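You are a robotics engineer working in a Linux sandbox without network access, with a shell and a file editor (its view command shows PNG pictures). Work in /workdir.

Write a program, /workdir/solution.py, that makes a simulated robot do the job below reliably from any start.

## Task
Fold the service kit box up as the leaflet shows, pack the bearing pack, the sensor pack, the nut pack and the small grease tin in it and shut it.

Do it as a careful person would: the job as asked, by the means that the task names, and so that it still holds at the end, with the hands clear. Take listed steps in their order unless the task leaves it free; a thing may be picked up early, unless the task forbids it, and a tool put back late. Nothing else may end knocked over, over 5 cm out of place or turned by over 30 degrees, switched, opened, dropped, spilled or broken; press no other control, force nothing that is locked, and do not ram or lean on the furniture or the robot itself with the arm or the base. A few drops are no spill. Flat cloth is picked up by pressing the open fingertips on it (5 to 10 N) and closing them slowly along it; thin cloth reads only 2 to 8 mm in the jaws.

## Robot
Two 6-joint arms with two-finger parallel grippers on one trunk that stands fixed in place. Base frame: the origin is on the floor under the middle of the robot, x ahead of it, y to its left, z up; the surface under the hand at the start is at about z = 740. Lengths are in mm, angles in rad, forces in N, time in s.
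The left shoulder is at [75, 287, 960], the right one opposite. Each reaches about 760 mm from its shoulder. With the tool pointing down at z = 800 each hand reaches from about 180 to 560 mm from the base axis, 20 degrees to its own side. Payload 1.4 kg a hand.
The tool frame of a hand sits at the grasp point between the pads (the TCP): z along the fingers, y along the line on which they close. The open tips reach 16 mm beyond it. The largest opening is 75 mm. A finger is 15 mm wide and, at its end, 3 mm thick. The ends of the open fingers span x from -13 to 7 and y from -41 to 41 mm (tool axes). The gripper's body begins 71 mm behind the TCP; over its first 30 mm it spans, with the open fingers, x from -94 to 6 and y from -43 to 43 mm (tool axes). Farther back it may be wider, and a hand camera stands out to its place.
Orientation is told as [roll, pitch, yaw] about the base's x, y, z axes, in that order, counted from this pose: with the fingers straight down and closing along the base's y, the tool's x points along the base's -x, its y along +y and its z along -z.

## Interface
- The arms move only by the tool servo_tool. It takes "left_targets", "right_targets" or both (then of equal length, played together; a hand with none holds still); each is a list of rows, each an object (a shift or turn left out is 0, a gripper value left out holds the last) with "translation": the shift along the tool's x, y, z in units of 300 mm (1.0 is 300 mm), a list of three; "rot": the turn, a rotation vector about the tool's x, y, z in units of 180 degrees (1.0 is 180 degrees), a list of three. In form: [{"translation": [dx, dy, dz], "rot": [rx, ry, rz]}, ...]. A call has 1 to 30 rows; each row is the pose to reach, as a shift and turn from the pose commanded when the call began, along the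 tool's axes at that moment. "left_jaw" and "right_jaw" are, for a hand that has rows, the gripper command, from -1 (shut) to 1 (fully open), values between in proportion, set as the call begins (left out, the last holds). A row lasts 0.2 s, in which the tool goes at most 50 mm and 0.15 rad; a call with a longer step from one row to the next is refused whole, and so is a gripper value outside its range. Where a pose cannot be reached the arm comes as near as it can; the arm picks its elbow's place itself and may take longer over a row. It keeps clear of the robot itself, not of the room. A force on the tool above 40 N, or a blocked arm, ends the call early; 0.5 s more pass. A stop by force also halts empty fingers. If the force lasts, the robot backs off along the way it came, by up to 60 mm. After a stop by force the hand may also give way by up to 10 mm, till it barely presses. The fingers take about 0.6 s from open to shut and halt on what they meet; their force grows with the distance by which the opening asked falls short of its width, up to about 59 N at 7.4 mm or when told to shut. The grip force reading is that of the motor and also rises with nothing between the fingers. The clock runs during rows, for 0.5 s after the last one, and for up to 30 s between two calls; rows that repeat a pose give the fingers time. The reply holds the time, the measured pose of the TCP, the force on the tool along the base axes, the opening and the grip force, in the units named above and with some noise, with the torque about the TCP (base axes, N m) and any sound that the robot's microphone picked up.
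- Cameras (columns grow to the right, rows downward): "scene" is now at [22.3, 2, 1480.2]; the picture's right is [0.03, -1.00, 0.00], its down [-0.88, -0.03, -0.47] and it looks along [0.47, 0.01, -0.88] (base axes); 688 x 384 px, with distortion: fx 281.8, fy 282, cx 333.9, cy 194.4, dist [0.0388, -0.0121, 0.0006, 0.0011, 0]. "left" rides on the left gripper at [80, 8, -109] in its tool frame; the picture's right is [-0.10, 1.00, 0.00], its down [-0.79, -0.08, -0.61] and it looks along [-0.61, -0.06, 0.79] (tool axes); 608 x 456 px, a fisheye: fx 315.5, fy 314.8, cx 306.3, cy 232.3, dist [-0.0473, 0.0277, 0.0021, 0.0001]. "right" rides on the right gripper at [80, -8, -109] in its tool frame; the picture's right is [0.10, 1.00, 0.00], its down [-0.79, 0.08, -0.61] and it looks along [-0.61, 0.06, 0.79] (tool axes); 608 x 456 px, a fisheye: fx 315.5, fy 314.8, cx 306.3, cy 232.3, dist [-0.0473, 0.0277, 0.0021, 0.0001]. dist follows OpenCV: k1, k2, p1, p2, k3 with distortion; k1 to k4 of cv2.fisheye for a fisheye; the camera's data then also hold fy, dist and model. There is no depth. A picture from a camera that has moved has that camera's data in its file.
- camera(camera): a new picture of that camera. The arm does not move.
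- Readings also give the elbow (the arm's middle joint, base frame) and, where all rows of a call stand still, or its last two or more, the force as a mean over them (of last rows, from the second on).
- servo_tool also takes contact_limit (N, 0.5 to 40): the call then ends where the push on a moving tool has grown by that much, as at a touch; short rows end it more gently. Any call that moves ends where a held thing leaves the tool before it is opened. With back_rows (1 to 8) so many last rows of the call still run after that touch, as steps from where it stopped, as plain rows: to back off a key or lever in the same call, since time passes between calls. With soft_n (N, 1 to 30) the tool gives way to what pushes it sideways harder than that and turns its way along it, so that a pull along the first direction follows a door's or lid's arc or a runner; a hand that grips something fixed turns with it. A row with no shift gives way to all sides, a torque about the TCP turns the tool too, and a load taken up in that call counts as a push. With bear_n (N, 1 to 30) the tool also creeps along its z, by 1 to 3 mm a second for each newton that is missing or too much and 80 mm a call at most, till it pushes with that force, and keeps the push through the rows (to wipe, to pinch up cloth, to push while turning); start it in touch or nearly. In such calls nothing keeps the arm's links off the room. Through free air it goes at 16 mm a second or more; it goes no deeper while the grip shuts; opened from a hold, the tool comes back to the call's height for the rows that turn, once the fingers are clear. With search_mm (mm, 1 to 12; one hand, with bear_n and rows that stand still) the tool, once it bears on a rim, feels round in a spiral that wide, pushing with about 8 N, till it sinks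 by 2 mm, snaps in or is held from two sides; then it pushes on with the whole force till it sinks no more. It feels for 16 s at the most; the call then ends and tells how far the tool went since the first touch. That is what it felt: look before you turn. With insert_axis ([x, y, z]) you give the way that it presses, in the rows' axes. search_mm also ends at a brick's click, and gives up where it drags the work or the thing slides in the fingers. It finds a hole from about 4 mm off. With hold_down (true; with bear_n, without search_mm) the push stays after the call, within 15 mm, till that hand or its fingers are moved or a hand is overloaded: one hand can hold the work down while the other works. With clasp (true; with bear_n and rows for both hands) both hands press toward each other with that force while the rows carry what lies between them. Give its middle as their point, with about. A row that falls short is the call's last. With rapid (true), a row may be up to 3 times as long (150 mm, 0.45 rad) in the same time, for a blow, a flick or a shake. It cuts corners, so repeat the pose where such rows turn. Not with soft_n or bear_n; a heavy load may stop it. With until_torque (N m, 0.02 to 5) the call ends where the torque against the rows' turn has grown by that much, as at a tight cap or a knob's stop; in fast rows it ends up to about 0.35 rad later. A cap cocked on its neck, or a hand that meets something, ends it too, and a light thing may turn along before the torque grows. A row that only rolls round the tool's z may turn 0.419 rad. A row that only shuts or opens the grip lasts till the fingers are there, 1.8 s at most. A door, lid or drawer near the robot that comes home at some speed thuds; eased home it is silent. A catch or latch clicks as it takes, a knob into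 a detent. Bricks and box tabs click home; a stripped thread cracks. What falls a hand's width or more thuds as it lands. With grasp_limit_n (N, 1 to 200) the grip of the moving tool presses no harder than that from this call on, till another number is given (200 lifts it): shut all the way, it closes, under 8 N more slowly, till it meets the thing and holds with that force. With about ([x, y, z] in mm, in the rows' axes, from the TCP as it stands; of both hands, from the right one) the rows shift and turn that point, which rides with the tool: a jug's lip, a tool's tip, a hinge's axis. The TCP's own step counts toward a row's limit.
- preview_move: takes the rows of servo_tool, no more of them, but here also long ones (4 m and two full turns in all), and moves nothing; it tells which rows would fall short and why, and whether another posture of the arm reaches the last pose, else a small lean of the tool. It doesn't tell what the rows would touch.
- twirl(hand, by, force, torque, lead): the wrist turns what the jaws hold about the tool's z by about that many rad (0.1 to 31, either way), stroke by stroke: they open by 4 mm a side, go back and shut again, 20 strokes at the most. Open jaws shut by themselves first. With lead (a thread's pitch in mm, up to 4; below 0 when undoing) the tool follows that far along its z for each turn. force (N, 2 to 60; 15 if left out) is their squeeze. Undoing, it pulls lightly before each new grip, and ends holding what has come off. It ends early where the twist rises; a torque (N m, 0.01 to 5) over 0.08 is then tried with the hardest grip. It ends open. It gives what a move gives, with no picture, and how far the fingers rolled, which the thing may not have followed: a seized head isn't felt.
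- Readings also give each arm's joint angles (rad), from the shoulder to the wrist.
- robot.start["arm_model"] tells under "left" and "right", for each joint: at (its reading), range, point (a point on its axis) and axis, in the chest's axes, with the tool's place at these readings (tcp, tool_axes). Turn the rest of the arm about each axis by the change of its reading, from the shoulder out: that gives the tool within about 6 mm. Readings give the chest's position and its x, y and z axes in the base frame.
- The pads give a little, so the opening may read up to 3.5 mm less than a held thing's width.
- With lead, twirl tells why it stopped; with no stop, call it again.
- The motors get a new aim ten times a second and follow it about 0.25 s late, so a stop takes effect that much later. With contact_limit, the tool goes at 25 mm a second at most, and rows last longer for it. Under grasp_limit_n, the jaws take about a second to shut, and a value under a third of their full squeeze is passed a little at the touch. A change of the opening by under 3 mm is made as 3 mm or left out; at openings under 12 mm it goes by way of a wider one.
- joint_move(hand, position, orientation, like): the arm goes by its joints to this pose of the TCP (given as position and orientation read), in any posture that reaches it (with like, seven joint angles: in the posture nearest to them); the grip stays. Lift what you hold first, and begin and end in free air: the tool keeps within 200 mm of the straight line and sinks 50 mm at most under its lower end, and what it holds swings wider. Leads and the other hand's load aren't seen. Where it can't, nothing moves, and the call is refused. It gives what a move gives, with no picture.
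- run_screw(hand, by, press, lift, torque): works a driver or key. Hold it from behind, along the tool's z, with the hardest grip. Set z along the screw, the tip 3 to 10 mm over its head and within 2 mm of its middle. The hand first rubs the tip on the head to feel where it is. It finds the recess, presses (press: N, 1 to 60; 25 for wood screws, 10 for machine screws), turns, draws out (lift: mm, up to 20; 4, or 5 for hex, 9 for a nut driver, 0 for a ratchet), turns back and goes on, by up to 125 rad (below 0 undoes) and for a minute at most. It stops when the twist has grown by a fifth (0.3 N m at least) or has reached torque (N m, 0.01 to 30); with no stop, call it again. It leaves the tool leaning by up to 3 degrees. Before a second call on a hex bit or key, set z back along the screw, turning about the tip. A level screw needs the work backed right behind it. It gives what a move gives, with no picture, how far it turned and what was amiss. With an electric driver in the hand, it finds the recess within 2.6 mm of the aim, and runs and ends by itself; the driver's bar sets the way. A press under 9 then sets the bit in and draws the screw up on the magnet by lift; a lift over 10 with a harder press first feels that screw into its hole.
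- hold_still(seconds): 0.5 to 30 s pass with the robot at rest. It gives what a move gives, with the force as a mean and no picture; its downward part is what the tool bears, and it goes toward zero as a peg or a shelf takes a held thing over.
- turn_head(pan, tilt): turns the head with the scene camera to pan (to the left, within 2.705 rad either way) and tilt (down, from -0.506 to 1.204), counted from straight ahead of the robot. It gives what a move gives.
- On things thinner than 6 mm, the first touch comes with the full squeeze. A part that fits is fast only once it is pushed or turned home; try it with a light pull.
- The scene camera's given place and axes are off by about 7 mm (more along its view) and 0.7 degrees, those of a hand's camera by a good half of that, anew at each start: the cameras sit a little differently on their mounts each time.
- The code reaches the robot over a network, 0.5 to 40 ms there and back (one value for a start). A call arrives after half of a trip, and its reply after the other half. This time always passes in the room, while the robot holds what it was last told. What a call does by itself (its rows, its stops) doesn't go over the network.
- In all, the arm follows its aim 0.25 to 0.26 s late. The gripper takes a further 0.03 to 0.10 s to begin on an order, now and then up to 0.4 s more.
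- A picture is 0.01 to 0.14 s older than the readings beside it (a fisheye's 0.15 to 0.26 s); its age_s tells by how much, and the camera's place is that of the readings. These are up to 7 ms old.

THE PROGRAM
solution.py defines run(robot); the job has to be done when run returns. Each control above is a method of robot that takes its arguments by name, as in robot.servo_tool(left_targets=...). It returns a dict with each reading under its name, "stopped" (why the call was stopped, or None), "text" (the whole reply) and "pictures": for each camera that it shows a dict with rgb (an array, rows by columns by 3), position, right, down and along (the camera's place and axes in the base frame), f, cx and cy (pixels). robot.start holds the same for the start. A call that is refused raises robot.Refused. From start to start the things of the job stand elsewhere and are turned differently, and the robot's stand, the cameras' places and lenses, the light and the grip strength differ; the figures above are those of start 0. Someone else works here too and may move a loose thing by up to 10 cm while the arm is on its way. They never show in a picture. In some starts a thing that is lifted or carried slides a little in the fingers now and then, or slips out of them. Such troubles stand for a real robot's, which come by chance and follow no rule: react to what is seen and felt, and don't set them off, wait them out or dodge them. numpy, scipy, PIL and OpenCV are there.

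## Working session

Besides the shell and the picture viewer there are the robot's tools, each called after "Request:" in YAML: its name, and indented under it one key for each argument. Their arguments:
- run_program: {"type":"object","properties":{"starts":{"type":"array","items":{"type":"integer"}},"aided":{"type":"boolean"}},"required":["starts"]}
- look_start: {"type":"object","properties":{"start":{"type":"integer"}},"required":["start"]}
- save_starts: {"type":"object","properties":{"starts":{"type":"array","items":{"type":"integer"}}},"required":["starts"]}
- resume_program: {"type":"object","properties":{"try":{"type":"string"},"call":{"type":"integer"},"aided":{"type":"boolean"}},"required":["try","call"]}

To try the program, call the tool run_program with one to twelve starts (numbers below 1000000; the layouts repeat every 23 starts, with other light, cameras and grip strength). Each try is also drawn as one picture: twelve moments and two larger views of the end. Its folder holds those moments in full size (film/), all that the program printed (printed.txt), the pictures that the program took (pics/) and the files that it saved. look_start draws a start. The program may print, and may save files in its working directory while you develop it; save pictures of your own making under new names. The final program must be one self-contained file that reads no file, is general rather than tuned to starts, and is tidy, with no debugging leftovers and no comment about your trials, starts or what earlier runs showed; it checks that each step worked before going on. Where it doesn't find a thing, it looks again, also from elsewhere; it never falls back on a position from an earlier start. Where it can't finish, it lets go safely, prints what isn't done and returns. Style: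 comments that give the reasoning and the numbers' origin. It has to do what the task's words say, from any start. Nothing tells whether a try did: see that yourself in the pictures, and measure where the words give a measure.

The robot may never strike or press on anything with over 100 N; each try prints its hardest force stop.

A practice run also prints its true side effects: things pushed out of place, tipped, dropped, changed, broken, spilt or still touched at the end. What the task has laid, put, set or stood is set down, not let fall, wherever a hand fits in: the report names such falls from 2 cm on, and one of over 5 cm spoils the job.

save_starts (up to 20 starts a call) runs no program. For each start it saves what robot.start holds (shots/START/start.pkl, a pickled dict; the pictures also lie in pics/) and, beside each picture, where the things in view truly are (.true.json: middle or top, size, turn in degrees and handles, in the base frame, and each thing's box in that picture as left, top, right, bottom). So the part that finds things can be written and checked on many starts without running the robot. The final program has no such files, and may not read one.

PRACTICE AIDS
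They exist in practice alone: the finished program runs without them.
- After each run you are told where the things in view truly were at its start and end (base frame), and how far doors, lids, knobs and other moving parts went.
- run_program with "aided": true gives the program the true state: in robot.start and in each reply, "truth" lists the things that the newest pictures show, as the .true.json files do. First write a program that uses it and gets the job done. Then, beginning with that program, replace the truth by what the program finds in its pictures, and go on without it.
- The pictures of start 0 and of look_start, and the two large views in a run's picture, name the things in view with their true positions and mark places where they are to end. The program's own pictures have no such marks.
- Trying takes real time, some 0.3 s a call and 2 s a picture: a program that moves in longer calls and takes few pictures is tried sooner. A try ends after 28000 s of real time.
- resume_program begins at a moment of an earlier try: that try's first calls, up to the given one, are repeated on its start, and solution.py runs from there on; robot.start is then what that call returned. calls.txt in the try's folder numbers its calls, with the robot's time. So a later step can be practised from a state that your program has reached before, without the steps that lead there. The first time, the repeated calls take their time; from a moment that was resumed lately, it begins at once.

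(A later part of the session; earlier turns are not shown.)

Request:
run_program:
  starts: [69,70,71,72,74,75,77,78,79,80,81,82]
  aided: true

```text
start 69: the program ran to its end; ended at 1811 s after 902 calls; force stops 0; side effects: none; picture: runs/108_start69/film.png
truly, at the start (base frame, mm): service kit box middle [415.0, 151.0, 741.0], turned 14.0 degrees; bearing pack middle [307.0, -151.0, 749.0], turned -67.0 degrees; service kit box inside top [415.0, 153.0, 743.0], turned 14.0 degrees; sensor pack middle [399.0, -339.0, 749.0], turned 152.0 degrees; nut pack middle [581.0, -71.0, 749.0], turned 156.0 degrees; small grease tin middle [476.0, -195.0, 749.0], turned 170.0 degrees; service kit box left side middle [302.0, 122.0, 741.0], turned to 0.0 degrees (shut 90.0, open 0.0); service kit box left front ear middle [328.0, 22.0, 741.0], turned to -0.0 degrees (shut 90.0, open 0.0); service kit box left back ear middle [277.0, 220.0, 741.0], turned to 0.0 degrees (shut 90.0, open 0.0); service kit box front wall middle [441.0, 52.0, 741.0], turned to -0.0 degrees (shut 90.0, open 0.0); service kit box wall top middle [448.0, 24.0, 741.0], turned to -0.0 degrees (shut 90.0, open 0.0); service kit box inner wall middle [455.0, -4.0, 741.0], turned to -0.0 degrees (shut 90.0, open 0.0); service kit box back wall middle [390.0, 250.0, 741.0], turned to -0.0 degrees (shut 90.0, open 0.0); service kit box left lid wing middle [262.0, 320.0, 741.0], turned to 0.0 degrees (shut 90.0, open 0.0); service kit box lid middle [366.0, 344.0, 741.0], turned to 0.0 degrees (shut 90.0, open 0.0); service kit box right side middle [529.0, 180.0, 741.0], turned to 0.0 degrees (shut 90.0, open 0.0)
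truly, at the end (base frame, mm): service kit box middle [402.0, 26.0, 741.0], turned 19.0 degrees; bearing pack middle [370.0, -9.0, 752.0], turned -71.0 degrees; service kit box inside top [402.0, 27.0, 743.0], turned 19.0 degrees; service kit box back wall middle [376.0, 99.0, 767.0], turned to 87.5 degrees (shut 90.0, open 0.0)
truly, parts that move: service kit box left side turns from 90 (shut) to 0 (open) degrees: 0 at the start, 0 to 147.5 on the way, 89.6 at the end; service kit box left front ear turns from 90 (shut) to 0 (open) degrees: -0 at the start, -26.9 to 149 on the way, 89.6 at the end; service kit box left back ear turns from 90 (shut) to 0 (open) degrees: 0 at the start, -27.3 to 149.5 on the way, 89.4 at the end; service kit box front wall turns from 90 (shut) to 0 (open) degrees: -0 at the start, -0.2 to 90.6 on the way, 89.5 at the end; service kit box wall top turns from 90 (shut) to 0 (open) degrees: -0 at the start, -0.2 to 82.7 on the way, 80.5 at the end; service kit box inner wall turns from 90 (shut) to 0 (open) degrees: -0 at the start, -0 to 135.8 on the way, 98.6 at the end; service kit box back wall turns from 90 (shut) to 0 (open) degrees: -0 at the start, -0.8 to 90.5 on the way, 87.5 at the end; service kit box left lid wing turns from 90 (shut) to 0 (open) degrees: 0 at the start, 0 to 158.8 on the way, 94.2 at the end
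DONE
end call 902 1811s real 2230s cpu 272s

start 70: the program ran to its end; ended at 1657 s after 849 calls; force stops 0; side effects: none; picture: runs/108_start70/film.png
truly, at the start (base frame, mm): service kit box middle [389.0, 69.0, 741.0], turned -3.0 degrees; bearing pack middle [422.0, -259.0, 749.0], turned 171.0 degrees; service kit box inside top [389.0, 71.0, 743.0], turned -3.0 degrees; sensor pack middle [522.0, -142.0, 749.0], turned 13.0 degrees; nut pack middle [259.0, -225.0, 749.0], turned 166.0 degrees; small grease tin middle [281.0, -153.0, 749.0], turned -7.0 degrees; service kit box left side middle [272.0, 75.0, 741.0], turned to 0.0 degrees (shut 90.0, open 0.0); service kit box left front ear middle [267.0, -28.0, 741.0], turned to -0.0 degrees (shut 90.0, open 0.0); service kit box front wall middle [384.0, -33.0, 741.0], turned to -0.0 degrees (shut 90.0, open 0.0); service kit box left back ear middle [277.0, 176.0, 741.0], turned to 0.0 degrees (shut 90.0, open 0.0); service kit box wall top middle [383.0, -62.0, 741.0], turned to -0.0 degrees (shut 90.0, open 0.0); service kit box inner wall middle [382.0, -90.0, 741.0], turned to -0.0 degrees (shut 90.0, open 0.0); service kit box back wall middle [394.0, 171.0, 741.0], turned to -0.0 degrees (shut 90.0, open 0.0); service kit box right side middle [506.0, 64.0, 741.0], turned to 0.0 degrees (shut 90.0, open 0.0); service kit box right front ear middle [501.0, -39.0, 741.0], turned to -0.0 degrees (shut 90.0, open 0.0); service kit box left lid wing middle [292.0, 276.0, 741.0], turned to 0.0 degrees (shut 90.0, open 0.0)
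truly, at the end (base frame, mm): service kit box middle [405.0, 28.0, 741.0], turned 10.0 degrees; bearing pack middle [368.0, 0.0, 752.0], turned 100.0 degrees; service kit box inside top [405.0, 30.0, 743.0], turned 10.0 degrees; service kit box back wall middle [392.0, 105.0, 767.0], turned to 87.5 degrees (shut 90.0, open 0.0); service kit box left back ear middle [331.0, 90.0, 767.0], turned to 89.4 degrees (shut 90.0, open 0.0)
truly, parts that move: service kit box left side turns from 90 (shut) to 0 (open) degrees: 0 at the start, 0 to 138.4 on the way, 89.7 at the end; service kit box left front ear turns from 90 (shut) to 0 (open) degrees: -0 at the start, -5.5 to 149.3 on the way, 89.6 at the end; service kit box front wall turns from 90 (shut) to 0 (open) degrees: -0 at the start, -0.2 to 91.9 on the way, 89.6 at the end; service kit box left back ear turns from 90 (shut) to 0 (open) degrees: 0 at the start, -5.6 to 149.4 on the way, 89.4 at the end; service kit box wall top turns from 90 (shut) to 0 (open) degrees: -0 at the start, -0.2 to 80.5 on the way, 79.1 at the end; service kit box inner wall turns from 90 (shut) to 0 (open) degrees: -0 at the start, -0 to 121.3 on the way, 99.9 at the end; service kit box back wall turns from 90 (shut) to 0 (open) degrees: -0 at the start, -1.2 to 90.6 on the way, 87.5 at the end; service kit box right side turns from 90 (shut) to 0 (open) degrees: 0 at the start, 0 to 139.2 on the way, 89.7 at the end
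DONE
end call 849 1657s real 2091s cpu 223s

start 71: the program ran to its end; ended at 1590 s after 853 calls; force stops 0; side effects: none; picture: runs/108_start71/film.png
truly, at the start (base frame, mm): service kit box middle [472.0, 182.0, 741.0], turned -32.0 degrees; bearing pack middle [637.0, -164.0, 749.0], turned -4.0 degrees; service kit box inside top [473.0, 183.0, 743.0], turned -32.0 degrees; sensor pack middle [464.0, -260.0, 749.0], turned 78.0 degrees; nut pack middle [406.0, -94.0, 749.0], turned 171.0 degrees; small grease tin middle [497.0, -92.0, 749.0], turned 0.0 degrees; service kit box left front ear middle [318.0, 156.0, 741.0], turned to -0.0 degrees (shut 90.0, open 0.0); service kit box inner wall middle [388.0, 46.0, 741.0], turned to -0.0 degrees (shut 90.0, open 0.0); service kit box wall top middle [403.0, 70.0, 741.0], turned to -0.0 degrees (shut 90.0, open 0.0); service kit box front wall middle [418.0, 94.0, 741.0], turned to -0.0 degrees (shut 90.0, open 0.0); service kit box left side middle [372.0, 243.0, 741.0], turned to 0.0 degrees (shut 90.0, open 0.0); service kit box right front ear middle [518.0, 33.0, 741.0], turned to -0.0 degrees (shut 90.0, open 0.0); service kit box right side middle [572.0, 120.0, 741.0], turned to 0.0 degrees (shut 90.0, open 0.0); service kit box left back ear middle [425.0, 330.0, 741.0], turned to 0.0 degrees (shut 90.0, open 0.0); service kit box back wall middle [525.0, 269.0, 741.0], turned to -0.0 degrees (shut 90.0, open 0.0); service kit box right back ear middle [625.0, 207.0, 741.0], turned to 0.0 degrees (shut 90.0, open 0.0)
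truly, at the end (base frame, mm): service kit box middle [398.0, -6.0, 741.0], turned -1.0 degrees; service kit box inside top [398.0, -5.0, 743.0], turned -1.0 degrees; service kit box wall top middle [397.0, -80.0, 793.0], turned to 79.6 degrees (shut 90.0, open 0.0)
truly, parts that move: service kit box left front ear turns from 90 (shut) to 0 (open) degrees: -0 at the start, -27.5 to 149 on the way, 89.6 at the end; service kit box inner wall turns from 90 (shut) to 0 (open) degrees: -0 at the start, -0 to 121.8 on the way, 99.5 at the end; service kit box wall top turns from 90 (shut) to 0 (open) degrees: -0 at the start, -0 to 81.3 on the way, 79.6 at the end; service kit box front wall turns from 90 (shut) to 0 (open) degrees: -0 at the start, -0.1 to 90.6 on the way, 89.5 at the end; service kit box left side turns from 90 (shut) to 0 (open) degrees: 0 at the start, 0 to 147.7 on the way, 89.5 at the end; service kit box right front ear turns from 90 (shut) to 0 (open) degrees: -0 at the start, -5.4 to 150.2 on the way, 89.6 at the end; service kit box right side turns from 90 (shut) to 0 (open) degrees: 0 at the start, 0 to 137.2 on the way, 89.7 at the end; service kit box left back ear turns from 90 (shut) to 0 (open) degrees: 0 at the start, -27.8 to 149.9 on the way, 89.5 at the end
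DONE
end call 853 1590s real 1915s cpu 117s

start 72: the program ran to its end; ended at 1644 s after 856 calls; force stops 0; side effects: none; picture: runs/108_start72/film.png
truly, at the start (base frame, mm): service kit box middle [486.0, 263.0, 741.0], turned -24.0 degrees; bearing pack middle [651.0, -109.0, 749.0], turned 101.0 degrees; service kit box inside top [486.0, 265.0, 743.0], turned -24.0 degrees; sensor pack middle [559.0, -204.0, 749.0], turned 7.0 degrees; nut pack middle [579.0, -4.0, 749.0], turned 26.0 degrees; small grease tin middle [674.0, 45.0, 749.0], turned 93.0 degrees; service kit box left front ear middle [337.0, 218.0, 741.0], turned to -0.0 degrees (shut 90.0, open 0.0); service kit box inner wall middle [420.0, 118.0, 741.0], turned to -0.0 degrees (shut 90.0, open 0.0); service kit box wall top middle [432.0, 144.0, 741.0], turned to -0.0 degrees (shut 90.0, open 0.0); service kit box front wall middle [444.0, 170.0, 741.0], turned to -0.0 degrees (shut 90.0, open 0.0); service kit box left side middle [379.0, 311.0, 741.0], turned to 0.0 degrees (shut 90.0, open 0.0); service kit box right front ear middle [550.0, 122.0, 741.0], turned to -0.0 degrees (shut 90.0, open 0.0); service kit box left back ear middle [421.0, 404.0, 741.0], turned to 0.0 degrees (shut 90.0, open 0.0); service kit box right side middle [593.0, 215.0, 741.0], turned to 0.0 degrees (shut 90.0, open 0.0); service kit box back wall middle [527.0, 357.0, 741.0], turned to -0.0 degrees (shut 90.0, open 0.0); service kit box right back ear middle [634.0, 308.0, 741.0], turned to 0.0 degrees (shut 90.0, open 0.0)
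truly, at the end (base frame, mm): service kit box middle [442.0, -35.0, 741.0], turned -9.0 degrees; service kit box inside top [442.0, -33.0, 743.0], turned -9.0 degrees; service kit box wall top middle [431.0, -108.0, 793.0], turned to 78.0 degrees (shut 90.0, open 0.0); service kit box front wall middle [430.0, -111.0, 767.0], turned to 89.6 degrees (shut 90.0, open 0.0); service kit box inner wall middle [431.0, -104.0, 769.0], turned to 101.0 degrees (shut 90.0, open 0.0); service kit box lid flap middle [432.0, -100.0, 769.0], turned to 86.6 degrees (shut 90.0, open 0.0)
truly, parts that move: service kit box left front ear turns from 90 (shut) to 0 (open) degrees: -0 at the start, -26.3 to 149.8 on the way, 89.6 at the end; service kit box inner wall turns from 90 (shut) to 0 (open) degrees: -0 at the start, -0 to 121.9 on the way, 101 at the end; service kit box wall top turns from 90 (shut) to 0 (open) degrees: -0 at the start, -0.1 to 79.5 on the way, 78 at the end; service kit box front wall turns from 90 (shut) to 0 (open) degrees: -0 at the start, -0.1 to 90.7 on the way, 89.6 at the end; service kit box left side turns from 90 (shut) to 0 (open) degrees: 0 at the start, 0 to 147.2 on the way, 90.1 at the end; service kit box right front ear turns from 90 (shut) to 0 (open) degrees: -0 at the start, -4.2 to 141.3 on the way, 89.6 at the end; service kit box left back ear turns from 90 (shut) to 0 (open) degrees: 0 at the start, -26.7 to 149.5 on the way, 89.5 at the end; service kit box right side turns from 90 (shut) to 0 (open) degrees: 0 at the start, 0 to 136.6 on the way, 89.5 at the end
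DONE
end call 856 1644s real 2029s cpu 166s

start 74: the program ran to its end; ended at 1639 s after 862 calls; force stops 0; side effects: none; picture: runs/108_start74/film.png
truly, at the start (base frame, mm): service kit box middle [427.0, 171.0, 741.0], turned -10.0 degrees; bearing pack middle [500.0, -257.0, 749.0], turned 83.0 degrees; service kit box inside top [428.0, 173.0, 743.0], turned -10.0 degrees; sensor pack middle [410.0, -100.0, 749.0], turned 93.0 degrees; nut pack middle [575.0, -89.0, 749.0], turned -108.0 degrees; small grease tin middle [340.0, -281.0, 749.0], turned 38.0 degrees; service kit box left front ear middle [294.0, 91.0, 741.0], turned to -0.0 degrees (shut 90.0, open 0.0); service kit box front wall middle [409.0, 71.0, 741.0], turned to -0.0 degrees (shut 90.0, open 0.0); service kit box wall top middle [404.0, 42.0, 741.0], turned to -0.0 degrees (shut 90.0, open 0.0); service kit box left side middle [312.0, 192.0, 741.0], turned to 0.0 degrees (shut 90.0, open 0.0); service kit box inner wall middle [399.0, 14.0, 741.0], turned to -0.0 degrees (shut 90.0, open 0.0); service kit box left back ear middle [330.0, 292.0, 741.0], turned to 0.0 degrees (shut 90.0, open 0.0); service kit box right front ear middle [524.0, 50.0, 741.0], turned to -0.0 degrees (shut 90.0, open 0.0); service kit box back wall middle [445.0, 272.0, 741.0], turned to -0.0 degrees (shut 90.0, open 0.0); service kit box right side middle [543.0, 151.0, 741.0], turned to 0.0 degrees (shut 90.0, open 0.0); service kit box right back ear middle [560.0, 251.0, 741.0], turned to 0.0 degrees (shut 90.0, open 0.0)
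truly, at the end (base frame, mm): service kit box middle [401.0, 19.0, 741.0], turned 9.0 degrees; service kit box inside top [400.0, 21.0, 743.0], turned 9.0 degrees; service kit box back wall middle [388.0, 96.0, 767.0], turned to 87.6 degrees (shut 90.0, open 0.0)
truly, parts that move: service kit box left front ear turns from 90 (shut) to 0 (open) degrees: -0 at the start, -21.6 to 149 on the way, 89.6 at the end; service kit box front wall turns from 90 (shut) to 0 (open) degrees: -0 at the start, -0.1 to 90.8 on the way, 89.6 at the end; service kit box wall top turns from 90 (shut) to 0 (open) degrees: -0 at the start, -0.2 to 79.9 on the way, 77.9 at the end; service kit box left side turns from 90 (shut) to 0 (open) degrees: 0 at the start, 0 to 144 on the way, 89.5 at the end; service kit box inner wall turns from 90 (shut) to 0 (open) degrees: -0 at the start, -0 to 126.3 on the way, 101.1 at the end; service kit box left back ear turns from 90 (shut) to 0 (open) degrees: 0 at the start, -21.5 to 150.1 on the way, 89.4 at the end; service kit box right front ear turns from 90 (shut) to 0 (open) degrees: -0 at the start, -5.7 to 142.1 on the way, 89.6 at the end; service kit box back wall turns from 90 (shut) to 0 (open) degrees: -0 at the start, -1.4 to 90.5 on the way, 87.6 at the end
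DONE
end call 862 1639s real 1924s cpu 112s

start 75: the program ran to its end; ended at 1488 s after 822 calls; force stops 1, the hardest at 40 N; side effects: none; picture: runs/108_start75/film.png
truly, at the start (base frame, mm): service kit box middle [352.0, 119.0, 741.0], turned -23.0 degrees; bearing pack middle [320.0, -295.0, 749.0], turned -26.0 degrees; service kit box inside top [353.0, 120.0, 743.0], turned -23.0 degrees; sensor pack middle [506.0, -277.0, 749.0], turned -168.0 degrees; nut pack middle [530.0, -92.0, 749.0], turned 151.0 degrees; small grease tin middle [407.0, -209.0, 749.0], turned -59.0 degrees; service kit box front wall middle [312.0, 24.0, 741.0], turned to -0.0 degrees (shut 90.0, open 0.0); service kit box left side middle [244.0, 165.0, 741.0], turned to 0.0 degrees (shut 90.0, open 0.0); service kit box wall top middle [301.0, -2.0, 741.0], turned to -0.0 degrees (shut 90.0, open 0.0); service kit box left front ear middle [204.0, 70.0, 741.0], turned to -0.0 degrees (shut 90.0, open 0.0); service kit box back wall middle [392.0, 213.0, 741.0], turned to -0.0 degrees (shut 90.0, open 0.0); service kit box inner wall middle [289.0, -28.0, 741.0], turned to -0.0 degrees (shut 90.0, open 0.0); service kit box right side middle [460.0, 73.0, 741.0], turned to 0.0 degrees (shut 90.0, open 0.0); service kit box left back ear middle [284.0, 258.0, 741.0], turned to 0.0 degrees (shut 90.0, open 0.0); service kit box right front ear middle [419.0, -22.0, 741.0], turned to -0.0 degrees (shut 90.0, open 0.0); service kit box right back ear middle [500.0, 166.0, 741.0], turned to 0.0 degrees (shut 90.0, open 0.0)
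truly, at the end (base frame, mm): service kit box middle [408.0, 28.0, 741.0], turned 10.0 degrees; service kit box inside top [408.0, 30.0, 743.0], turned 10.0 degrees; service kit box back wall middle [394.0, 105.0, 767.0], turned to 87.5 degrees (shut 90.0, open 0.0); service kit box left back ear middle [333.0, 89.0, 767.0], turned to 89.4 degrees (shut 90.0, open 0.0)
truly, parts that move: service kit box front wall turns from 90 (shut) to 0 (open) degrees: -0 at the start, -0.1 to 91.7 on the way, 89.5 at the end; service kit box left side turns from 90 (shut) to 0 (open) degrees: 0 at the start, 0 to 141.3 on the way, 89.5 at the end; service kit box wall top turns from 90 (shut) to 0 (open) degrees: -0 at the start, -0 to 81.5 on the way, 79.8 at the end; service kit box left front ear turns from 90 (shut) to 0 (open) degrees: -0 at the start, -10.7 to 149.6 on the way, 89.6 at the end; service kit box back wall turns from 90 (shut) to 0 (open) degrees: -0 at the start, -1.7 to 90.5 on the way, 87.5 at the end; service kit box inner wall turns from 90 (shut) to 0 (open) degrees: -0 at the start, -0 to 120.8 on the way, 99.3 at the end; service kit box right side turns from 90 (shut) to 0 (open) degrees: 0 at the start, 0 to 138.5 on the way, 89.7 at the end; service kit box left back ear turns from 90 (shut) to 0 (open) degrees: 0 at the start, -10.9 to 149.2 on the way, 89.4 at the end
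DONE
end call 822 1488s real 1816s cpu 108s

start 77: the program ran to its end; ended at 1898 s after 963 calls; force stops 0; side effects: none; picture: runs/108_start77/film.png
truly, at the start (base frame, mm): service kit box middle [390.0, 287.0, 741.0], turned 15.0 degrees; bearing pack middle [553.0, -95.0, 749.0], turned 145.0 degrees; service kit box inside top [389.0, 289.0, 743.0], turned 15.0 degrees; sensor pack middle [418.0, 27.0, 749.0], turned 166.0 degrees; nut pack middle [289.0, -71.0, 749.0], turned -87.0 degrees; small grease tin middle [235.0, 88.0, 749.0], turned 178.0 degrees; service kit box left side middle [276.0, 258.0, 741.0], turned to 0.0 degrees (shut 90.0, open 0.0); service kit box left back ear middle [251.0, 356.0, 741.0], turned to 0.0 degrees (shut 90.0, open 0.0); service kit box back wall middle [364.0, 386.0, 741.0], turned to -0.0 degrees (shut 90.0, open 0.0); service kit box left front ear middle [302.0, 159.0, 741.0], turned to -0.0 degrees (shut 90.0, open 0.0); service kit box front wall middle [416.0, 188.0, 741.0], turned to -0.0 degrees (shut 90.0, open 0.0); service kit box left lid wing middle [236.0, 457.0, 741.0], turned to 0.0 degrees (shut 90.0, open 0.0); service kit box wall top middle [423.0, 161.0, 741.0], turned to -0.0 degrees (shut 90.0, open 0.0); service kit box lid middle [340.0, 480.0, 741.0], turned to 0.0 degrees (shut 90.0, open 0.0); service kit box right side middle [503.0, 317.0, 741.0], turned to 0.0 degrees (shut 90.0, open 0.0); service kit box inner wall middle [430.0, 133.0, 741.0], turned to -0.0 degrees (shut 90.0, open 0.0)
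truly, at the end (base frame, mm): service kit box middle [397.0, 28.0, 741.0], turned 19.0 degrees; small grease tin middle [365.0, -2.0, 752.0], turned -164.0 degrees; leaflet middle [664.0, 273.0, 873.0], turned -83.0 degrees; service kit box back wall middle [371.0, 102.0, 767.0], turned to 87.5 degrees (shut 90.0, open 0.0)
truly, parts that move: service kit box left side turns from 90 (shut) to 0 (open) degrees: 0 at the start, 0 to 143.2 on the way, 89.5 at the end; service kit box left back ear turns from 90 (shut) to 0 (open) degrees: 0 at the start, -15 to 149.3 on the way, 89.4 at the end; service kit box back wall turns from 90 (shut) to 0 (open) degrees: -0 at the start, -2.7 to 90.5 on the way, 87.5 at the end; service kit box left front ear turns from 90 (shut) to 0 (open) degrees: -0 at the start, -14.8 to 150.2 on the way, 89.6 at the end; service kit box front wall turns from 90 (shut) to 0 (open) degrees: -0 at the start, -1 to 90.5 on the way, 89.5 at the end; service kit box left lid wing turns from 90 (shut) to 0 (open) degrees: 0 at the start, 0 to 158.7 on the way, 94.2 at the end; service kit box wall top turns from 90 (shut) to 0 (open) degrees: -0 at the start, -0.2 to 85.6 on the way, 83.7 at the end; service kit box lid turns from 90 (shut) to 0 (open) degrees: 0 at the start, -12.9 to 92.4 on the way, 92.2 at the end
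DONE
end call 963 1898s real 2433s cpu 309s

start 78: the program ran to its end; ended at 1629 s after 817 calls; force stops 0; side effects: none; picture: runs/108_start78/film.png
truly, at the start (base frame, mm): service kit box middle [445.0, 126.0, 741.0], turned 10.0 degrees; bearing pack middle [375.0, -242.0, 749.0], turned 27.0 degrees; service kit box inside top [444.0, 128.0, 743.0], turned 10.0 degrees; sensor pack middle [473.0, -209.0, 749.0], turned -4.0 degrees; nut pack middle [573.0, -173.0, 749.0], turned 33.0 degrees; small grease tin middle [635.0, -318.0, 749.0], turned -124.0 degrees; service kit box left side middle [329.0, 107.0, 741.0], turned to 0.0 degrees (shut 90.0, open 0.0); service kit box left front ear middle [346.0, 6.0, 741.0], turned to -0.0 degrees (shut 90.0, open 0.0); service kit box left back ear middle [312.0, 207.0, 741.0], turned to 0.0 degrees (shut 90.0, open 0.0); service kit box front wall middle [462.0, 26.0, 741.0], turned to -0.0 degrees (shut 90.0, open 0.0); service kit box back wall middle [428.0, 227.0, 741.0], turned to -0.0 degrees (shut 90.0, open 0.0); service kit box wall top middle [466.0, -3.0, 741.0], turned to -0.0 degrees (shut 90.0, open 0.0); service kit box inner wall middle [471.0, -31.0, 741.0], turned to -0.0 degrees (shut 90.0, open 0.0); service kit box left lid wing middle [306.0, 308.0, 741.0], turned to 0.0 degrees (shut 90.0, open 0.0); service kit box lid middle [412.0, 323.0, 741.0], turned to 0.0 degrees (shut 90.0, open 0.0); service kit box right side middle [560.0, 146.0, 741.0], turned to 0.0 degrees (shut 90.0, open 0.0)
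truly, at the end (base frame, mm): service kit box middle [402.0, 29.0, 741.0], turned 9.0 degrees; service kit box back wall middle [390.0, 106.0, 767.0], turned to 87.6 degrees (shut 90.0, open 0.0); service kit box left back ear middle [328.0, 91.0, 767.0], turned to 89.4 degrees (shut 90.0, open 0.0)
truly, parts that move: service kit box left side turns from 90 (shut) to 0 (open) degrees: 0 at the start, 0 to 140.6 on the way, 89.6 at the end; service kit box left front ear turns from 90 (shut) to 0 (open) degrees: -0 at the start, -9.3 to 149.2 on the way, 89.6 at the end; service kit box left back ear turns from 90 (shut) to 0 (open) degrees: 0 at the start, -9.6 to 150 on the way, 89.4 at the end; service kit box front wall turns from 90 (shut) to 0 (open) degrees: -0 at the start, -0.4 to 92.2 on the way, 89.6 at the end; service kit box back wall turns from 90 (shut) to 0 (open) degrees: -0 at the start, -1.8 to 90.6 on the way, 87.6 at the end; service kit box wall top turns from 90 (shut) to 0 (open) degrees: -0 at the start, -0.2 to 80.3 on the way, 78.6 at the end; service kit box inner wall turns from 90 (shut) to 0 (open) degrees: -0 at the start, -0 to 121.9 on the way, 100.5 at the end; service kit box left lid wing turns from 90 (shut) to 0 (open) degrees: 0 at the start, 0 to 157.4 on the way, 93.5 at the end
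DONE
end call 817 1629s real 2178s cpu 281s

start 79: the program ran to its end; ended at 1806 s after 958 calls; force stops 0; side effects: none; picture: runs/108_start79/film.png
truly, at the start (base frame, mm): service kit box middle [504.0, 282.0, 741.0], turned 2.0 degrees; bearing pack middle [522.0, -9.0, 749.0], turned 102.0 degrees; service kit box inside top [504.0, 284.0, 743.0], turned 2.0 degrees; sensor pack middle [513.0, -180.0, 749.0], turned 59.0 degrees; nut pack middle [393.0, -145.0, 749.0], turned -73.0 degrees; small grease tin middle [435.0, -71.0, 749.0], turned -180.0 degrees; service kit box left front ear middle [391.0, 176.0, 741.0], turned to -0.0 degrees (shut 90.0, open 0.0); service kit box left side middle [387.0, 278.0, 741.0], turned to 0.0 degrees (shut 90.0, open 0.0); service kit box front wall middle [508.0, 180.0, 741.0], turned to -0.0 degrees (shut 90.0, open 0.0); service kit box wall top middle [509.0, 151.0, 741.0], turned to -0.0 degrees (shut 90.0, open 0.0); service kit box inner wall middle [510.0, 123.0, 741.0], turned to -0.0 degrees (shut 90.0, open 0.0); service kit box left back ear middle [384.0, 380.0, 741.0], turned to 0.0 degrees (shut 90.0, open 0.0); service kit box back wall middle [501.0, 384.0, 741.0], turned to -0.0 degrees (shut 90.0, open 0.0); service kit box right front ear middle [625.0, 184.0, 741.0], turned to -0.0 degrees (shut 90.0, open 0.0); service kit box right side middle [621.0, 287.0, 741.0], turned to 0.0 degrees (shut 90.0, open 0.0); service kit box left lid wing middle [391.0, 481.0, 741.0], turned to 0.0 degrees (shut 90.0, open 0.0)
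truly, at the end (base frame, mm): service kit box middle [443.0, -39.0, 741.0], turned -10.0 degrees; service kit box inside top [444.0, -37.0, 743.0], turned -10.0 degrees; service kit box wall top middle [431.0, -111.0, 793.0], turned to 80.5 degrees (shut 90.0, open 0.0); service kit box front wall middle [430.0, -115.0, 767.0], turned to 89.5 degrees (shut 90.0, open 0.0); service kit box left front ear middle [369.0, -100.0, 767.0], turned to 89.6 degrees (shut 90.0, open 0.0); service kit box inner wall middle [431.0, -108.0, 769.0], turned to 98.6 degrees (shut 90.0, open 0.0); service kit box lid flap middle [432.0, -103.0, 770.0], turned to 86.9 degrees (shut 90.0, open 0.0)
truly, parts that move: service kit box left front ear turns from 90 (shut) to 0 (open) degrees: -0 at the start, -18.3 to 149.4 on the way, 89.6 at the end; service kit box left side turns from 90 (shut) to 0 (open) degrees: 0 at the start, 0 to 144.4 on the way, 89.5 at the end; service kit box front wall turns from 90 (shut) to 0 (open) degrees: -0 at the start, -1 to 91.7 on the way, 89.5 at the end; service kit box wall top turns from 90 (shut) to 0 (open) degrees: -0 at the start, -0.2 to 82.3 on the way, 80.5 at the end; service kit box inner wall turns from 90 (shut) to 0 (open) degrees: -0 at the start, -0 to 122.2 on the way, 98.6 at the end; service kit box left back ear turns from 90 (shut) to 0 (open) degrees: 0 at the start, -18.6 to 149.8 on the way, 89.4 at the end; service kit box back wall turns from 90 (shut) to 0 (open) degrees: -0 at the start, -1.5 to 90.5 on the way, 87.6 at the end; service kit box right front ear turns from 90 (shut) to 0 (open) degrees: -0 at the start, -2.5 to 149.3 on the way, 89.6 at the end
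DONE
end call 958 1806s real 2109s cpu 142s

start 80: the program ran to its end; ended at 1591 s after 826 calls; force stops 0; side effects: none; picture: runs/108_start80/film.png
truly, at the start (base frame, mm): service kit box middle [329.0, 133.0, 741.0], turned 5.0 degrees; bearing pack middle [429.0, -118.0, 749.0], turned -113.0 degrees; service kit box inside top [329.0, 134.0, 743.0], turned 5.0 degrees; sensor pack middle [558.0, -38.0, 749.0], turned 165.0 degrees; nut pack middle [518.0, -277.0, 749.0], turned -90.0 degrees; small grease tin middle [265.0, -197.0, 749.0], turned 132.0 degrees; service kit box left side middle [212.0, 123.0, 741.0], turned to -0.0 degrees (shut 90.0, open 0.0); service kit box left front ear middle [221.0, 20.0, 741.0], turned to -0.0 degrees (shut 90.0, open 0.0); service kit box front wall middle [338.0, 31.0, 741.0], turned to -0.0 degrees (shut 90.0, open 0.0); service kit box wall top middle [340.0, 2.0, 741.0], turned to -0.0 degrees (shut 90.0, open 0.0); service kit box left back ear middle [204.0, 224.0, 741.0], turned to 0.0 degrees (shut 90.0, open 0.0); service kit box inner wall middle [343.0, -26.0, 741.0], turned to -0.0 degrees (shut 90.0, open 0.0); service kit box back wall middle [320.0, 235.0, 741.0], turned to -0.0 degrees (shut 90.0, open 0.0); service kit box right side middle [446.0, 143.0, 741.0], turned to 0.0 degrees (shut 90.0, open 0.0); service kit box right front ear middle [454.0, 41.0, 741.0], turned to -0.0 degrees (shut 90.0, open 0.0); service kit box right back ear middle [437.0, 244.0, 741.0], turned to 0.0 degrees (shut 90.0, open 0.0)
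truly, at the end (base frame, mm): service kit box middle [403.0, 29.0, 741.0], turned 11.0 degrees; service kit box inside top [403.0, 30.0, 743.0], turned 11.0 degrees; service kit box back wall middle [389.0, 105.0, 767.0], turned to 87.6 degrees (shut 90.0, open 0.0); service kit box left back ear middle [328.0, 89.0, 767.0], turned to 89.4 degrees (shut 90.0, open 0.0)
truly, parts that move: service kit box left side turns from 90 (shut) to 0 (open) degrees: -0 at the start, -0 to 141.4 on the way, 89.5 at the end; service kit box left front ear turns from 90 (shut) to 0 (open) degrees: -0 at the start, -11 to 149.5 on the way, 89.6 at the end; service kit box front wall turns from 90 (shut) to 0 (open) degrees: -0 at the start, -1.2 to 91.6 on the way, 89.6 at the end; service kit box wall top turns from 90 (shut) to 0 (open) degrees: -0 at the start, -0.2 to 79.6 on the way, 77.9 at the end; service kit box left back ear turns from 90 (shut) to 0 (open) degrees: 0 at the start, -11.3 to 149.3 on the way, 89.4 at the end; service kit box inner wall turns from 90 (shut) to 0 (open) degrees: -0 at the start, -0 to 122 on the way, 101.1 at the end; service kit box back wall turns from 90 (shut) to 0 (open) degrees: -0 at the start, -1 to 90.5 on the way, 87.6 at the end; service kit box right side turns from 90 (shut) to 0 (open) degrees: 0 at the start, 0 to 138.6 on the way, 89.6 at the end
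DONE
end call 826 1591s real 1970s cpu 187s

start 81: the program ran to its end; ended at 1755 s after 841 calls; force stops 0; side effects: none; picture: runs/108_start81/film.png
truly, at the start (base frame, mm): service kit box middle [426.0, 207.0, 741.0], turned 10.0 degrees; bearing pack middle [314.0, -142.0, 749.0], turned -99.0 degrees; service kit box inside top [426.0, 208.0, 743.0], turned 10.0 degrees; sensor pack middle [428.0, -252.0, 749.0], turned -5.0 degrees; nut pack middle [494.0, -110.0, 749.0], turned 72.0 degrees; small grease tin middle [303.0, -262.0, 749.0], turned 134.0 degrees; service kit box left front ear middle [329.0, 85.0, 741.0], turned to -0.0 degrees (shut 90.0, open 0.0); service kit box left side middle [311.0, 186.0, 741.0], turned to 0.0 degrees (shut 90.0, open 0.0); service kit box front wall middle [444.0, 106.0, 741.0], turned to -0.0 degrees (shut 90.0, open 0.0); service kit box wall top middle [449.0, 77.0, 741.0], turned to -0.0 degrees (shut 90.0, open 0.0); service kit box inner wall middle [454.0, 49.0, 741.0], turned to -0.0 degrees (shut 90.0, open 0.0); service kit box left back ear middle [293.0, 286.0, 741.0], turned to 0.0 degrees (shut 90.0, open 0.0); service kit box back wall middle [408.0, 307.0, 741.0], turned to -0.0 degrees (shut 90.0, open 0.0); service kit box right front ear middle [559.0, 126.0, 741.0], turned to -0.0 degrees (shut 90.0, open 0.0); service kit box right side middle [541.0, 227.0, 741.0], turned to 0.0 degrees (shut 90.0, open 0.0); service kit box left lid wing middle [285.0, 387.0, 741.0], turned to 0.0 degrees (shut 90.0, open 0.0)
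truly, at the end (base frame, mm): service kit box middle [398.0, 27.0, 741.0], turned 10.0 degrees; service kit box back wall middle [385.0, 103.0, 767.0], turned to 87.5 degrees (shut 90.0, open 0.0)
truly, parts that move: service kit box left front ear turns from 90 (shut) to 0 (open) degrees: -0 at the start, -13.6 to 149.5 on the way, 89.6 at the end; service kit box left side turns from 90 (shut) to 0 (open) degrees: 0 at the start, 0 to 142.7 on the way, 89.7 at the end; service kit box front wall turns from 90 (shut) to 0 (open) degrees: -0 at the start, -0.1 to 91.9 on the way, 89.6 at the end; service kit box wall top turns from 90 (shut) to 0 (open) degrees: -0 at the start, -0.1 to 80.5 on the way, 78.7 at the end; service kit box inner wall turns from 90 (shut) to 0 (open) degrees: -0 at the start, -0 to 121.3 on the way, 100.4 at the end; service kit box left back ear turns from 90 (shut) to 0 (open) degrees: 0 at the start, -13.9 to 149.9 on the way, 89.4 at the end; service kit box back wall turns from 90 (shut) to 0 (open) degrees: -0 at the start, -1.2 to 90.6 on the way, 87.5 at the end; service kit box right front ear turns from 90 (shut) to 0 (open) degrees: -0 at the start, -1.9 to 149.7 on the way, 89.6 at the end
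DONE
end call 841 1755s real 2324s cpu 323s

start 82: the program ran to its end; ended at 1836 s after 953 calls; force stops 0; side effects: none; picture: runs/108_start82/film.png
truly, at the start (base frame, mm): service kit box middle [494.0, 169.0, 741.0], turned 6.0 degrees; bearing pack middle [600.0, -197.0, 749.0], turned 53.0 degrees; service kit box inside top [494.0, 170.0, 743.0], turned 6.0 degrees; sensor pack middle [499.0, -220.0, 749.0], turned -80.0 degrees; nut pack middle [595.0, -112.0, 749.0], turned 157.0 degrees; small grease tin middle [395.0, -93.0, 749.0], turned 143.0 degrees; service kit box left front ear middle [388.0, 54.0, 741.0], turned to -0.0 degrees (shut 90.0, open 0.0); service kit box left side middle [377.0, 156.0, 741.0], turned to 0.0 degrees (shut 90.0, open 0.0); service kit box left back ear middle [367.0, 257.0, 741.0], turned to 0.0 degrees (shut 90.0, open 0.0); service kit box front wall middle [505.0, 67.0, 741.0], turned to -0.0 degrees (shut 90.0, open 0.0); service kit box wall top middle [508.0, 38.0, 741.0], turned to -0.0 degrees (shut 90.0, open 0.0); service kit box inner wall middle [511.0, 10.0, 741.0], turned to -0.0 degrees (shut 90.0, open 0.0); service kit box back wall middle [483.0, 270.0, 741.0], turned to -0.0 degrees (shut 90.0, open 0.0); service kit box left lid wing middle [366.0, 358.0, 741.0], turned to 0.0 degrees (shut 90.0, open 0.0); service kit box right front ear middle [621.0, 79.0, 741.0], turned to -0.0 degrees (shut 90.0, open 0.0); service kit box right side middle [610.0, 181.0, 741.0], turned to 0.0 degrees (shut 90.0, open 0.0)
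truly, at the end (base frame, mm): service kit box middle [446.0, -77.0, 741.0], turned -9.0 degrees; service kit box inside top [446.0, -76.0, 743.0], turned -9.0 degrees; service kit box wall top middle [435.0, -150.0, 793.0], turned to 78.8 degrees (shut 90.0, open 0.0); service kit box front wall middle [435.0, -153.0, 767.0], turned to 89.6 degrees (shut 90.0, open 0.0); service kit box inner wall middle [436.0, -146.0, 769.0], turned to 100.3 degrees (shut 90.0, open 0.0); service kit box lid flap middle [436.0, -142.0, 772.0], turned to 87.3 degrees (shut 90.0, open 0.0)
truly, parts that move: service kit box left front ear turns from 90 (shut) to 0 (open) degrees: -0 at the start, -16.1 to 149.1 on the way, 89.7 at the end; service kit box left side turns from 90 (shut) to 0 (open) degrees: 0 at the start, 0 to 143.5 on the way, 89.9 at the end; service kit box left back ear turns from 90 (shut) to 0 (open) degrees: 0 at the start, -16.4 to 149.9 on the way, 89.5 at the end; service kit box front wall turns from 90 (shut) to 0 (open) degrees: -0 at the start, -1 to 90.8 on the way, 89.6 at the end; service kit box wall top turns from 90 (shut) to 0 (open) degrees: -0 at the start, -0.2 to 80.4 on the way, 78.8 at the end; service kit box inner wall turns from 90 (shut) to 0 (open) degrees: -0 at the start, -0 to 121.5 on the way, 100.3 at the end; service kit box back wall turns from 90 (shut) to 0 (open) degrees: -0 at the start, -1.3 to 90.5 on the way, 87.5 at the end; service kit box left lid wing turns from 90 (shut) to 0 (open) degrees: 0 at the start, 0 to 157.3 on the way, 93.4 at the end
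DONE
end call 953 1836s real 2212s cpu 197s
```

```bash
cd /workdir; python3 dev/sm.py 108 | cut -c1-700; cat dev/sm.py; cat dev/probe.py
```

```text
108_start69 Ps- Ps- Ss- cbe D Ps+ D Ss+ Pt Ss- Pt Tfe- Tbe+ csm cnu D Tfe+ cbe D Tbe- Sf Riw Pfl Pw- Pw- Sw- D Pw+ Sw+ Lb Bfl cnu cbe csm cse SHUTl | DONE
108_start70 Ps- Sb Sb Sb Ss- cse D Ps+ Ss+ Tbe+ Pt Tfe- D Tbe- Tfe+ Sf LOST Riw Pfl Pw- Pw- D Sw- D Pw+ Sw+ Lb D Bfl cnu cbe csm cse LOST SHUTl | DONE
108_start71 Ps- Ps- Ss- cnu csm D Ps+ Ss+ Pt Pt Tbe+ Pt Tfe- D Tbe- Tfe+ Sf Riw Pfl Pw+ Sw+ D Pw- Sw- Lb Bfl cnu cbe cbe csm LOST cse SHUTl | DONE
108_start72 Ps- Sb Ps- Ss- cnu csm D Ps+ Ss+ Pt Tbe- Pt Tfe- Tbe+ D Tfe+ Sf Riw Pfl D Pw+ Pw- Pw- Sw- Sw+ Lb Bfl cnu cbe csm D cse SHUTl | DONE
108_start74 Ps- Ps- Ss- cse cnu D Ps+ Ss+ Pt Pt Tfe- Tbe+ D Tbe- Tfe+ Sf Riw Pfl Pw- Pw- Sw- D Pw+ Sw+ Lb D Bfl cnu cbe csm <STOP left the tool> <it is not held> csm cse SHUTl | DONE
108_start75 Ps+ Ss+ cnu D Ps- Ps- <STOP 40 N> <the hand was stopped> Ss- Pt Tbe- Pt Tfe- Tbe+ D Tfe+ Sf Riw Pfl Pw- Sw- D Pw+ Sw+ Lb D Bfl cnu cbe csm cse SHUTl | DONE
108_start77 Ps- Ps- Ss- cnu cse csm D Ps+ <STOP > <STOP > <STOP > < is stopped on its way> Ss+ Pt Pt LOST Tfe- Tbe+ cse cbe D Tfe+ <s not folded as it was> Tfe+ Tbe- Sf Riw Pfl Pw- Pfl D Pw- Sw- D Pw+ Sw+ Lb Bfl cnu cbe csm cse SHUTl | DONE
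108_start78 Ps+ Ss+ D Ps- Ps- Ss- Pt Tfe- Tbe+ D Tbe- Tfe+ Sf Riw Pfl Pw+ Pw- Pw- Sw- Sw+ Pfl Lb D Bfl cnu cbe csm cse SHUTl | DONE
108_start79 Ps- Ps- Ss- Ss- cse cnu csm cbe D Ps+ Ss+ Tbe- Pt Tbe+ Pt Tfe- cse cnu D Tfe+ Sf Riw Pfl D Pw+ <f the left arm's reach> Pw- Sw- Pw+ Sw+ D Lb Bfl cnu cbe csm D cse SHUTl | DONE
108_start80 Ps+ Ps+ Ss+ cbe cse D Ps- Ss- Pt Pt Tfe- Tbe+ D Tbe- Tfe+ Sf Riw Pfl Pw- D Sw- D Pw+ Sw+ Lb Bfl cnu cbe csm cse D SHUTl | DONE
108_start81 Ps- Ps- Ss- Ps+ Ss+ Pt Tbe- Tbe+ cbe cnu LOST D Tfe- D Tfe+ Sf Riw Pfl Pw+ Pw- Pw- Pfl Sw- D Sw+ Lb Bfl cnu cbe csm cse D SHUTl | DONE
108_start82 Sb Ps- Sb Ps- Ss- cnu csm <it is not held> csm D Ps+ Ps+ Ss+ Tbe- Pt Pt Tfe- Tbe+ cnu cse D Tfe+ Sf Riw Pfl D Pw+ Pw- Pw- Sw- Sw+ D Lb Bfl cnu cbe csm D cse SHUTl | DONE
"""sm.py runs : one line per try with its works and troubles"""
import sys,re,glob
for run in sorted(sum([glob.glob(f'/workdir/runs/{a}*') for a in sys.argv[1:]],[])):
    out=[]
    for l in open(run+'/log.txt'):
        m=re.match(r'== (\w+) of the ([\w +-]+): (\w)\w+ (-?\d+).*call (\d+)',l)
        if m:
            n=m[2];s=''.join(w[0] for w in n.rstrip('+-').split())+n[len(n.rstrip('+-')):]
            out.append('D' if m[1]=='drag' else f"{m[1][0].upper() if m[1]!='shut' else 'SHUT'}{'fl' if n=='flap' else s}");continue
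        m=re.match(r'== (carry|rake) (\w\w)',l)
        if m: out.append(m[1][0]+m[2]);continue
        if l.startswith('STOP'): out.append('<STOP '+''.join(re.findall(r'\d+ N|left the tool|reach|blocked',l)[:1])+'>');continue
        m=re.match(r'[a-z][\w +-]+: (.*)',l)
        if m and not l.startswith(('heard','grasp','roll ','seat','held','in ')) or l.startswith('roll of'): out.append('<'+m[1][-22:]+'>');continue
        if l.startswith(('the ','a ')): out.append('<'+l.strip()[-22:]+'>')
        if 'LOST' in l and out[-1:]!=['LOST']: out.append('LOST')
        if l.startswith('heard') and 'click' not in l: out.append('<'+l.strip()[6:30]+'>')
    print(run.split('/')[-1],' '.join(out),'|',open(run+'/printed.txt').read().split('\n')[0][:60])


import pickle, time
np.set_printoptions(precision=1, suppress=True, linewidth=190)
NAMES = {"left side": "side-", "right side": "side+", "left front ear": "front ear-", "right front ear": "front ear+", "left back ear": "back ear-",
         "right back ear": "back ear+", "front wall": "front", "wall top": "top", "inner wall": "inner", "back wall": "back", "lid": "lid", "lid flap": "flap",
         "left lid wing": "wing-", "right lid wing": "wing+"}
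SHORT = {n: "".join(w[0] for w in n.rstrip("+-").split()) + n[len(n.rstrip("+-")):] for n in CREASES}
SHORT["flap"] = "fl"; VERBOSE = []; LOG = []; TRUTH = {}; FRESH = {}


say = print
def print(*a):
    with open("log.txt", "a") as f: say(*a, file=f)


class Spy:
    """Passes calls on, keeps the truth of aided runs and logs pictures."""
    def __init__(self, robot):
        self.robot, self.start, self.Refused, self.n, self.last = robot, robot.start, robot.Refused, 0, robot.start
        self.keep(robot.start)
        pickle.dump(dict(robot.start), open("start.pkl", "wb")); self.t0 = time.time()
    def keep(self, r):
        for t in r.get("truth", []): TRUTH[NAMES.get(t["name"].replace("service kit box ", ""), t["name"])] = t
        FRESH.clear(); FRESH.update({NAMES.get(t["name"].replace("service kit box ", ""), t["name"]): t for t in r.get("truth", [])})
        if "left_position" in r: self.last = r
    def __getattr__(self, name):
        def call(**k):
            r = getattr(self.robot, name)(**k); self.n += 1; self.keep(r); return r
        return call


def true_box():
    t = TRUTH.get("service kit box")
    return t and np.array([*t["centre"][:2], t["yaw"]])


_picture = Eyes.picture
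def picture(self, camera):
    before = pickle.dumps((self.belief.mean, self.belief.cover, self.belief.mount, self.doubts, self.joints, len(self.pictures)))
    p = _picture(self, camera); self.count = getattr(self, "count", 0) + 1
    data = dict(p.data, rgb=cv2.imencode(".png", p.data["rgb"])[1])
    with open("log.pkl", "ab") as f: pickle.dump((camera, data, {k: v for k, v in self.arms.reply.items() if k != "pictures"}, dict(TRUTH), set(FRESH), before), f)
    return p
Eyes.picture = picture
_glance = Eyes.glance
def glance(self, camera):
    doubts = list(self.doubts); T0 = inverse(self.box.base) @ self.arms.pose(camera) if camera in HANDS else None
    p = _glance(self, camera); f = self.last[1]; m = self.belief.mean[PLACE]; t = true_box()
    o = f"  #{self.count} {camera[0]} {self.arms.reply['time_s']:.0f}s {f.sum()}/{len(f)}{' LOST' * self.lost}"
    if T0 is not None: o += f" d{(inverse(self.box.base) @ self.arms.pose(camera) - T0)[:3, 3]}"
    if t is not None: o += f" e[{m[0] - t[0]:.0f} {m[1] - t[1]:.0f} {(np.degrees(m[2] / 200) - t[2] + 180) % 360 - 180:.0f}]"
    o += "".join(f" {SHORT[n]}={self.box.angles[n]:.0f}{'?' * (n in self.doubts)}" + (f"({FRESH[n]['now']:.0f})" if n in FRESH else "") for n in CREASES
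                 if n in doubts or n in self.doubts or (n in FRESH and abs(FRESH[n]["now"] - self.box.angles[n]) > 6))
    LOG.append(o)
    if self.lost or re.search(r"=", o): print(o)
    return p
Eyes.glance = glance
def note(self, tag, hand=None):
    o = f"{tag} {self.arms.reply['time_s']:.0f}s call {self.robot.n} " + " ".join(f"{SHORT[n]}={FRESH[n]['now']:.0f}" for n in CREASES if n in FRESH and abs(FRESH[n]["now"] - self.box.angles[n]) > 4)
    if hand:
        B = inverse(self.box.base);k = self.arms.key[hand];r = self.arms.reply
        o += f" | {hand[0]} {apply(B @ self.arms.pose(hand), k.point)} want {apply(B @ k.pose, k.point)} F {turn(B, r[hand + '_contact_force'])} w {r[hand + '_opening']} {r[hand + '_gripper_force']}"
    print(o)
Eyes.note = note


def snapshot(job):
    e, a = job.eyes, job.arms
    state = dict(belief=(e.belief.mean, e.belief.cover, e.belief.mount), maps=(e.to_leaflet.astype(np.float16), e.from_edge.astype(np.float16)), tc=e.table_colours, joints=e.joints,
                 items={n: (i.pose, i.packed) for n, i in e.items.items()}, arms=(a.command, a.goal, a.play, a.trim, a.jaw, a.clicks, {k: v for k, v in a.reply.items() if k != "pictures"}),
                 grip=job.space.grip, locked=job.locked, n=job.robot.n, truth=dict(TRUTH))
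    with open(f"state_{job.robot.n}.pkl", "wb") as f: pickle.dump(state, f)


def restore(robot, state):
    job = Job.__new__(Job); e = job.eyes = Eyes.__new__(Eyes); a = job.arms = e.arms = Arms.__new__(Arms)
    job.robot = e.robot = a.robot = robot; e.belief = Belief(); e.belief.mean, e.belief.cover, e.belief.mount = state["belief"]; e.box = e.belief.box()
    e.to_leaflet, e.from_edge = (m.astype(np.float32) for m in state["maps"]); e.table_colours, e.joints = {k: v if isinstance(v, list) else [v] for k, v in state["tc"].items()}, state["joints"]
    e.items = {name: Item(name) for name in ITEMS}; e.doubts, e.lost, e.pictures = {}, False, []; e.fixed = set(); e.untouched = e.box.angles
    if state['locked']: e.expect(LOCKED)
    for n, i in e.items.items(): i.pose, i.packed = state["items"][n]
    a.command, a.goal, a.play, a.trim, a.jaw, a.clicks, a.reply = state["arms"]; a.errors, a.carrying = e.errors, False
    a.key = {h: Key(a.pose(h)) for h in HANDS}
    job.space = Space(a, e); job.space.grip = state["grip"]; job.surveyed, job.locked, job.attempts = True, state["locked"], Counter(); robot.n = state["n"]; TRUTH.update(state["truth"])
    return job


def wrap(name):
    plain = getattr(Job, name)
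    def method(self, *a):
        snapshot(self)
        if name == "advance" and any(STOP_AT and re.search(STOP_AT, str(w)) for w in a[0]): raise Defeat("stop here")
        print(f"-- {name} call {self.robot.n} {self.arms.reply['time_s']:.0f}s real {time.time() - self.robot.t0:.0f}s box {self.eyes.belief.mean[PLACE] * (1, 1, 0.2865)}")
        return plain(self, *a)
    setattr(Job, name, method)
wrap("advance"); wrap("carry"); wrap("rake")
STATE = None; STOP_AT = None


def run(robot):
    import base64, zlib, traceback
    robot = Spy(robot)
    job = restore(robot, pickle.loads(zlib.decompress(base64.b64decode(STATE)))) if STATE else Job(robot)
    try:
        job.run(); say("DONE")
    except Exception as x:
        say("FAILED", repr(x), "" if isinstance(x, Defeat) else traceback.format_exc()[-900:])
    open("glances.txt", "w").write("\n".join(LOG))
    say(f"end call {robot.n} {job.arms.reply['time_s']:.0f}s real {time.time() - robot.t0:.0f}s cpu {time.process_time():.0f}s")
```

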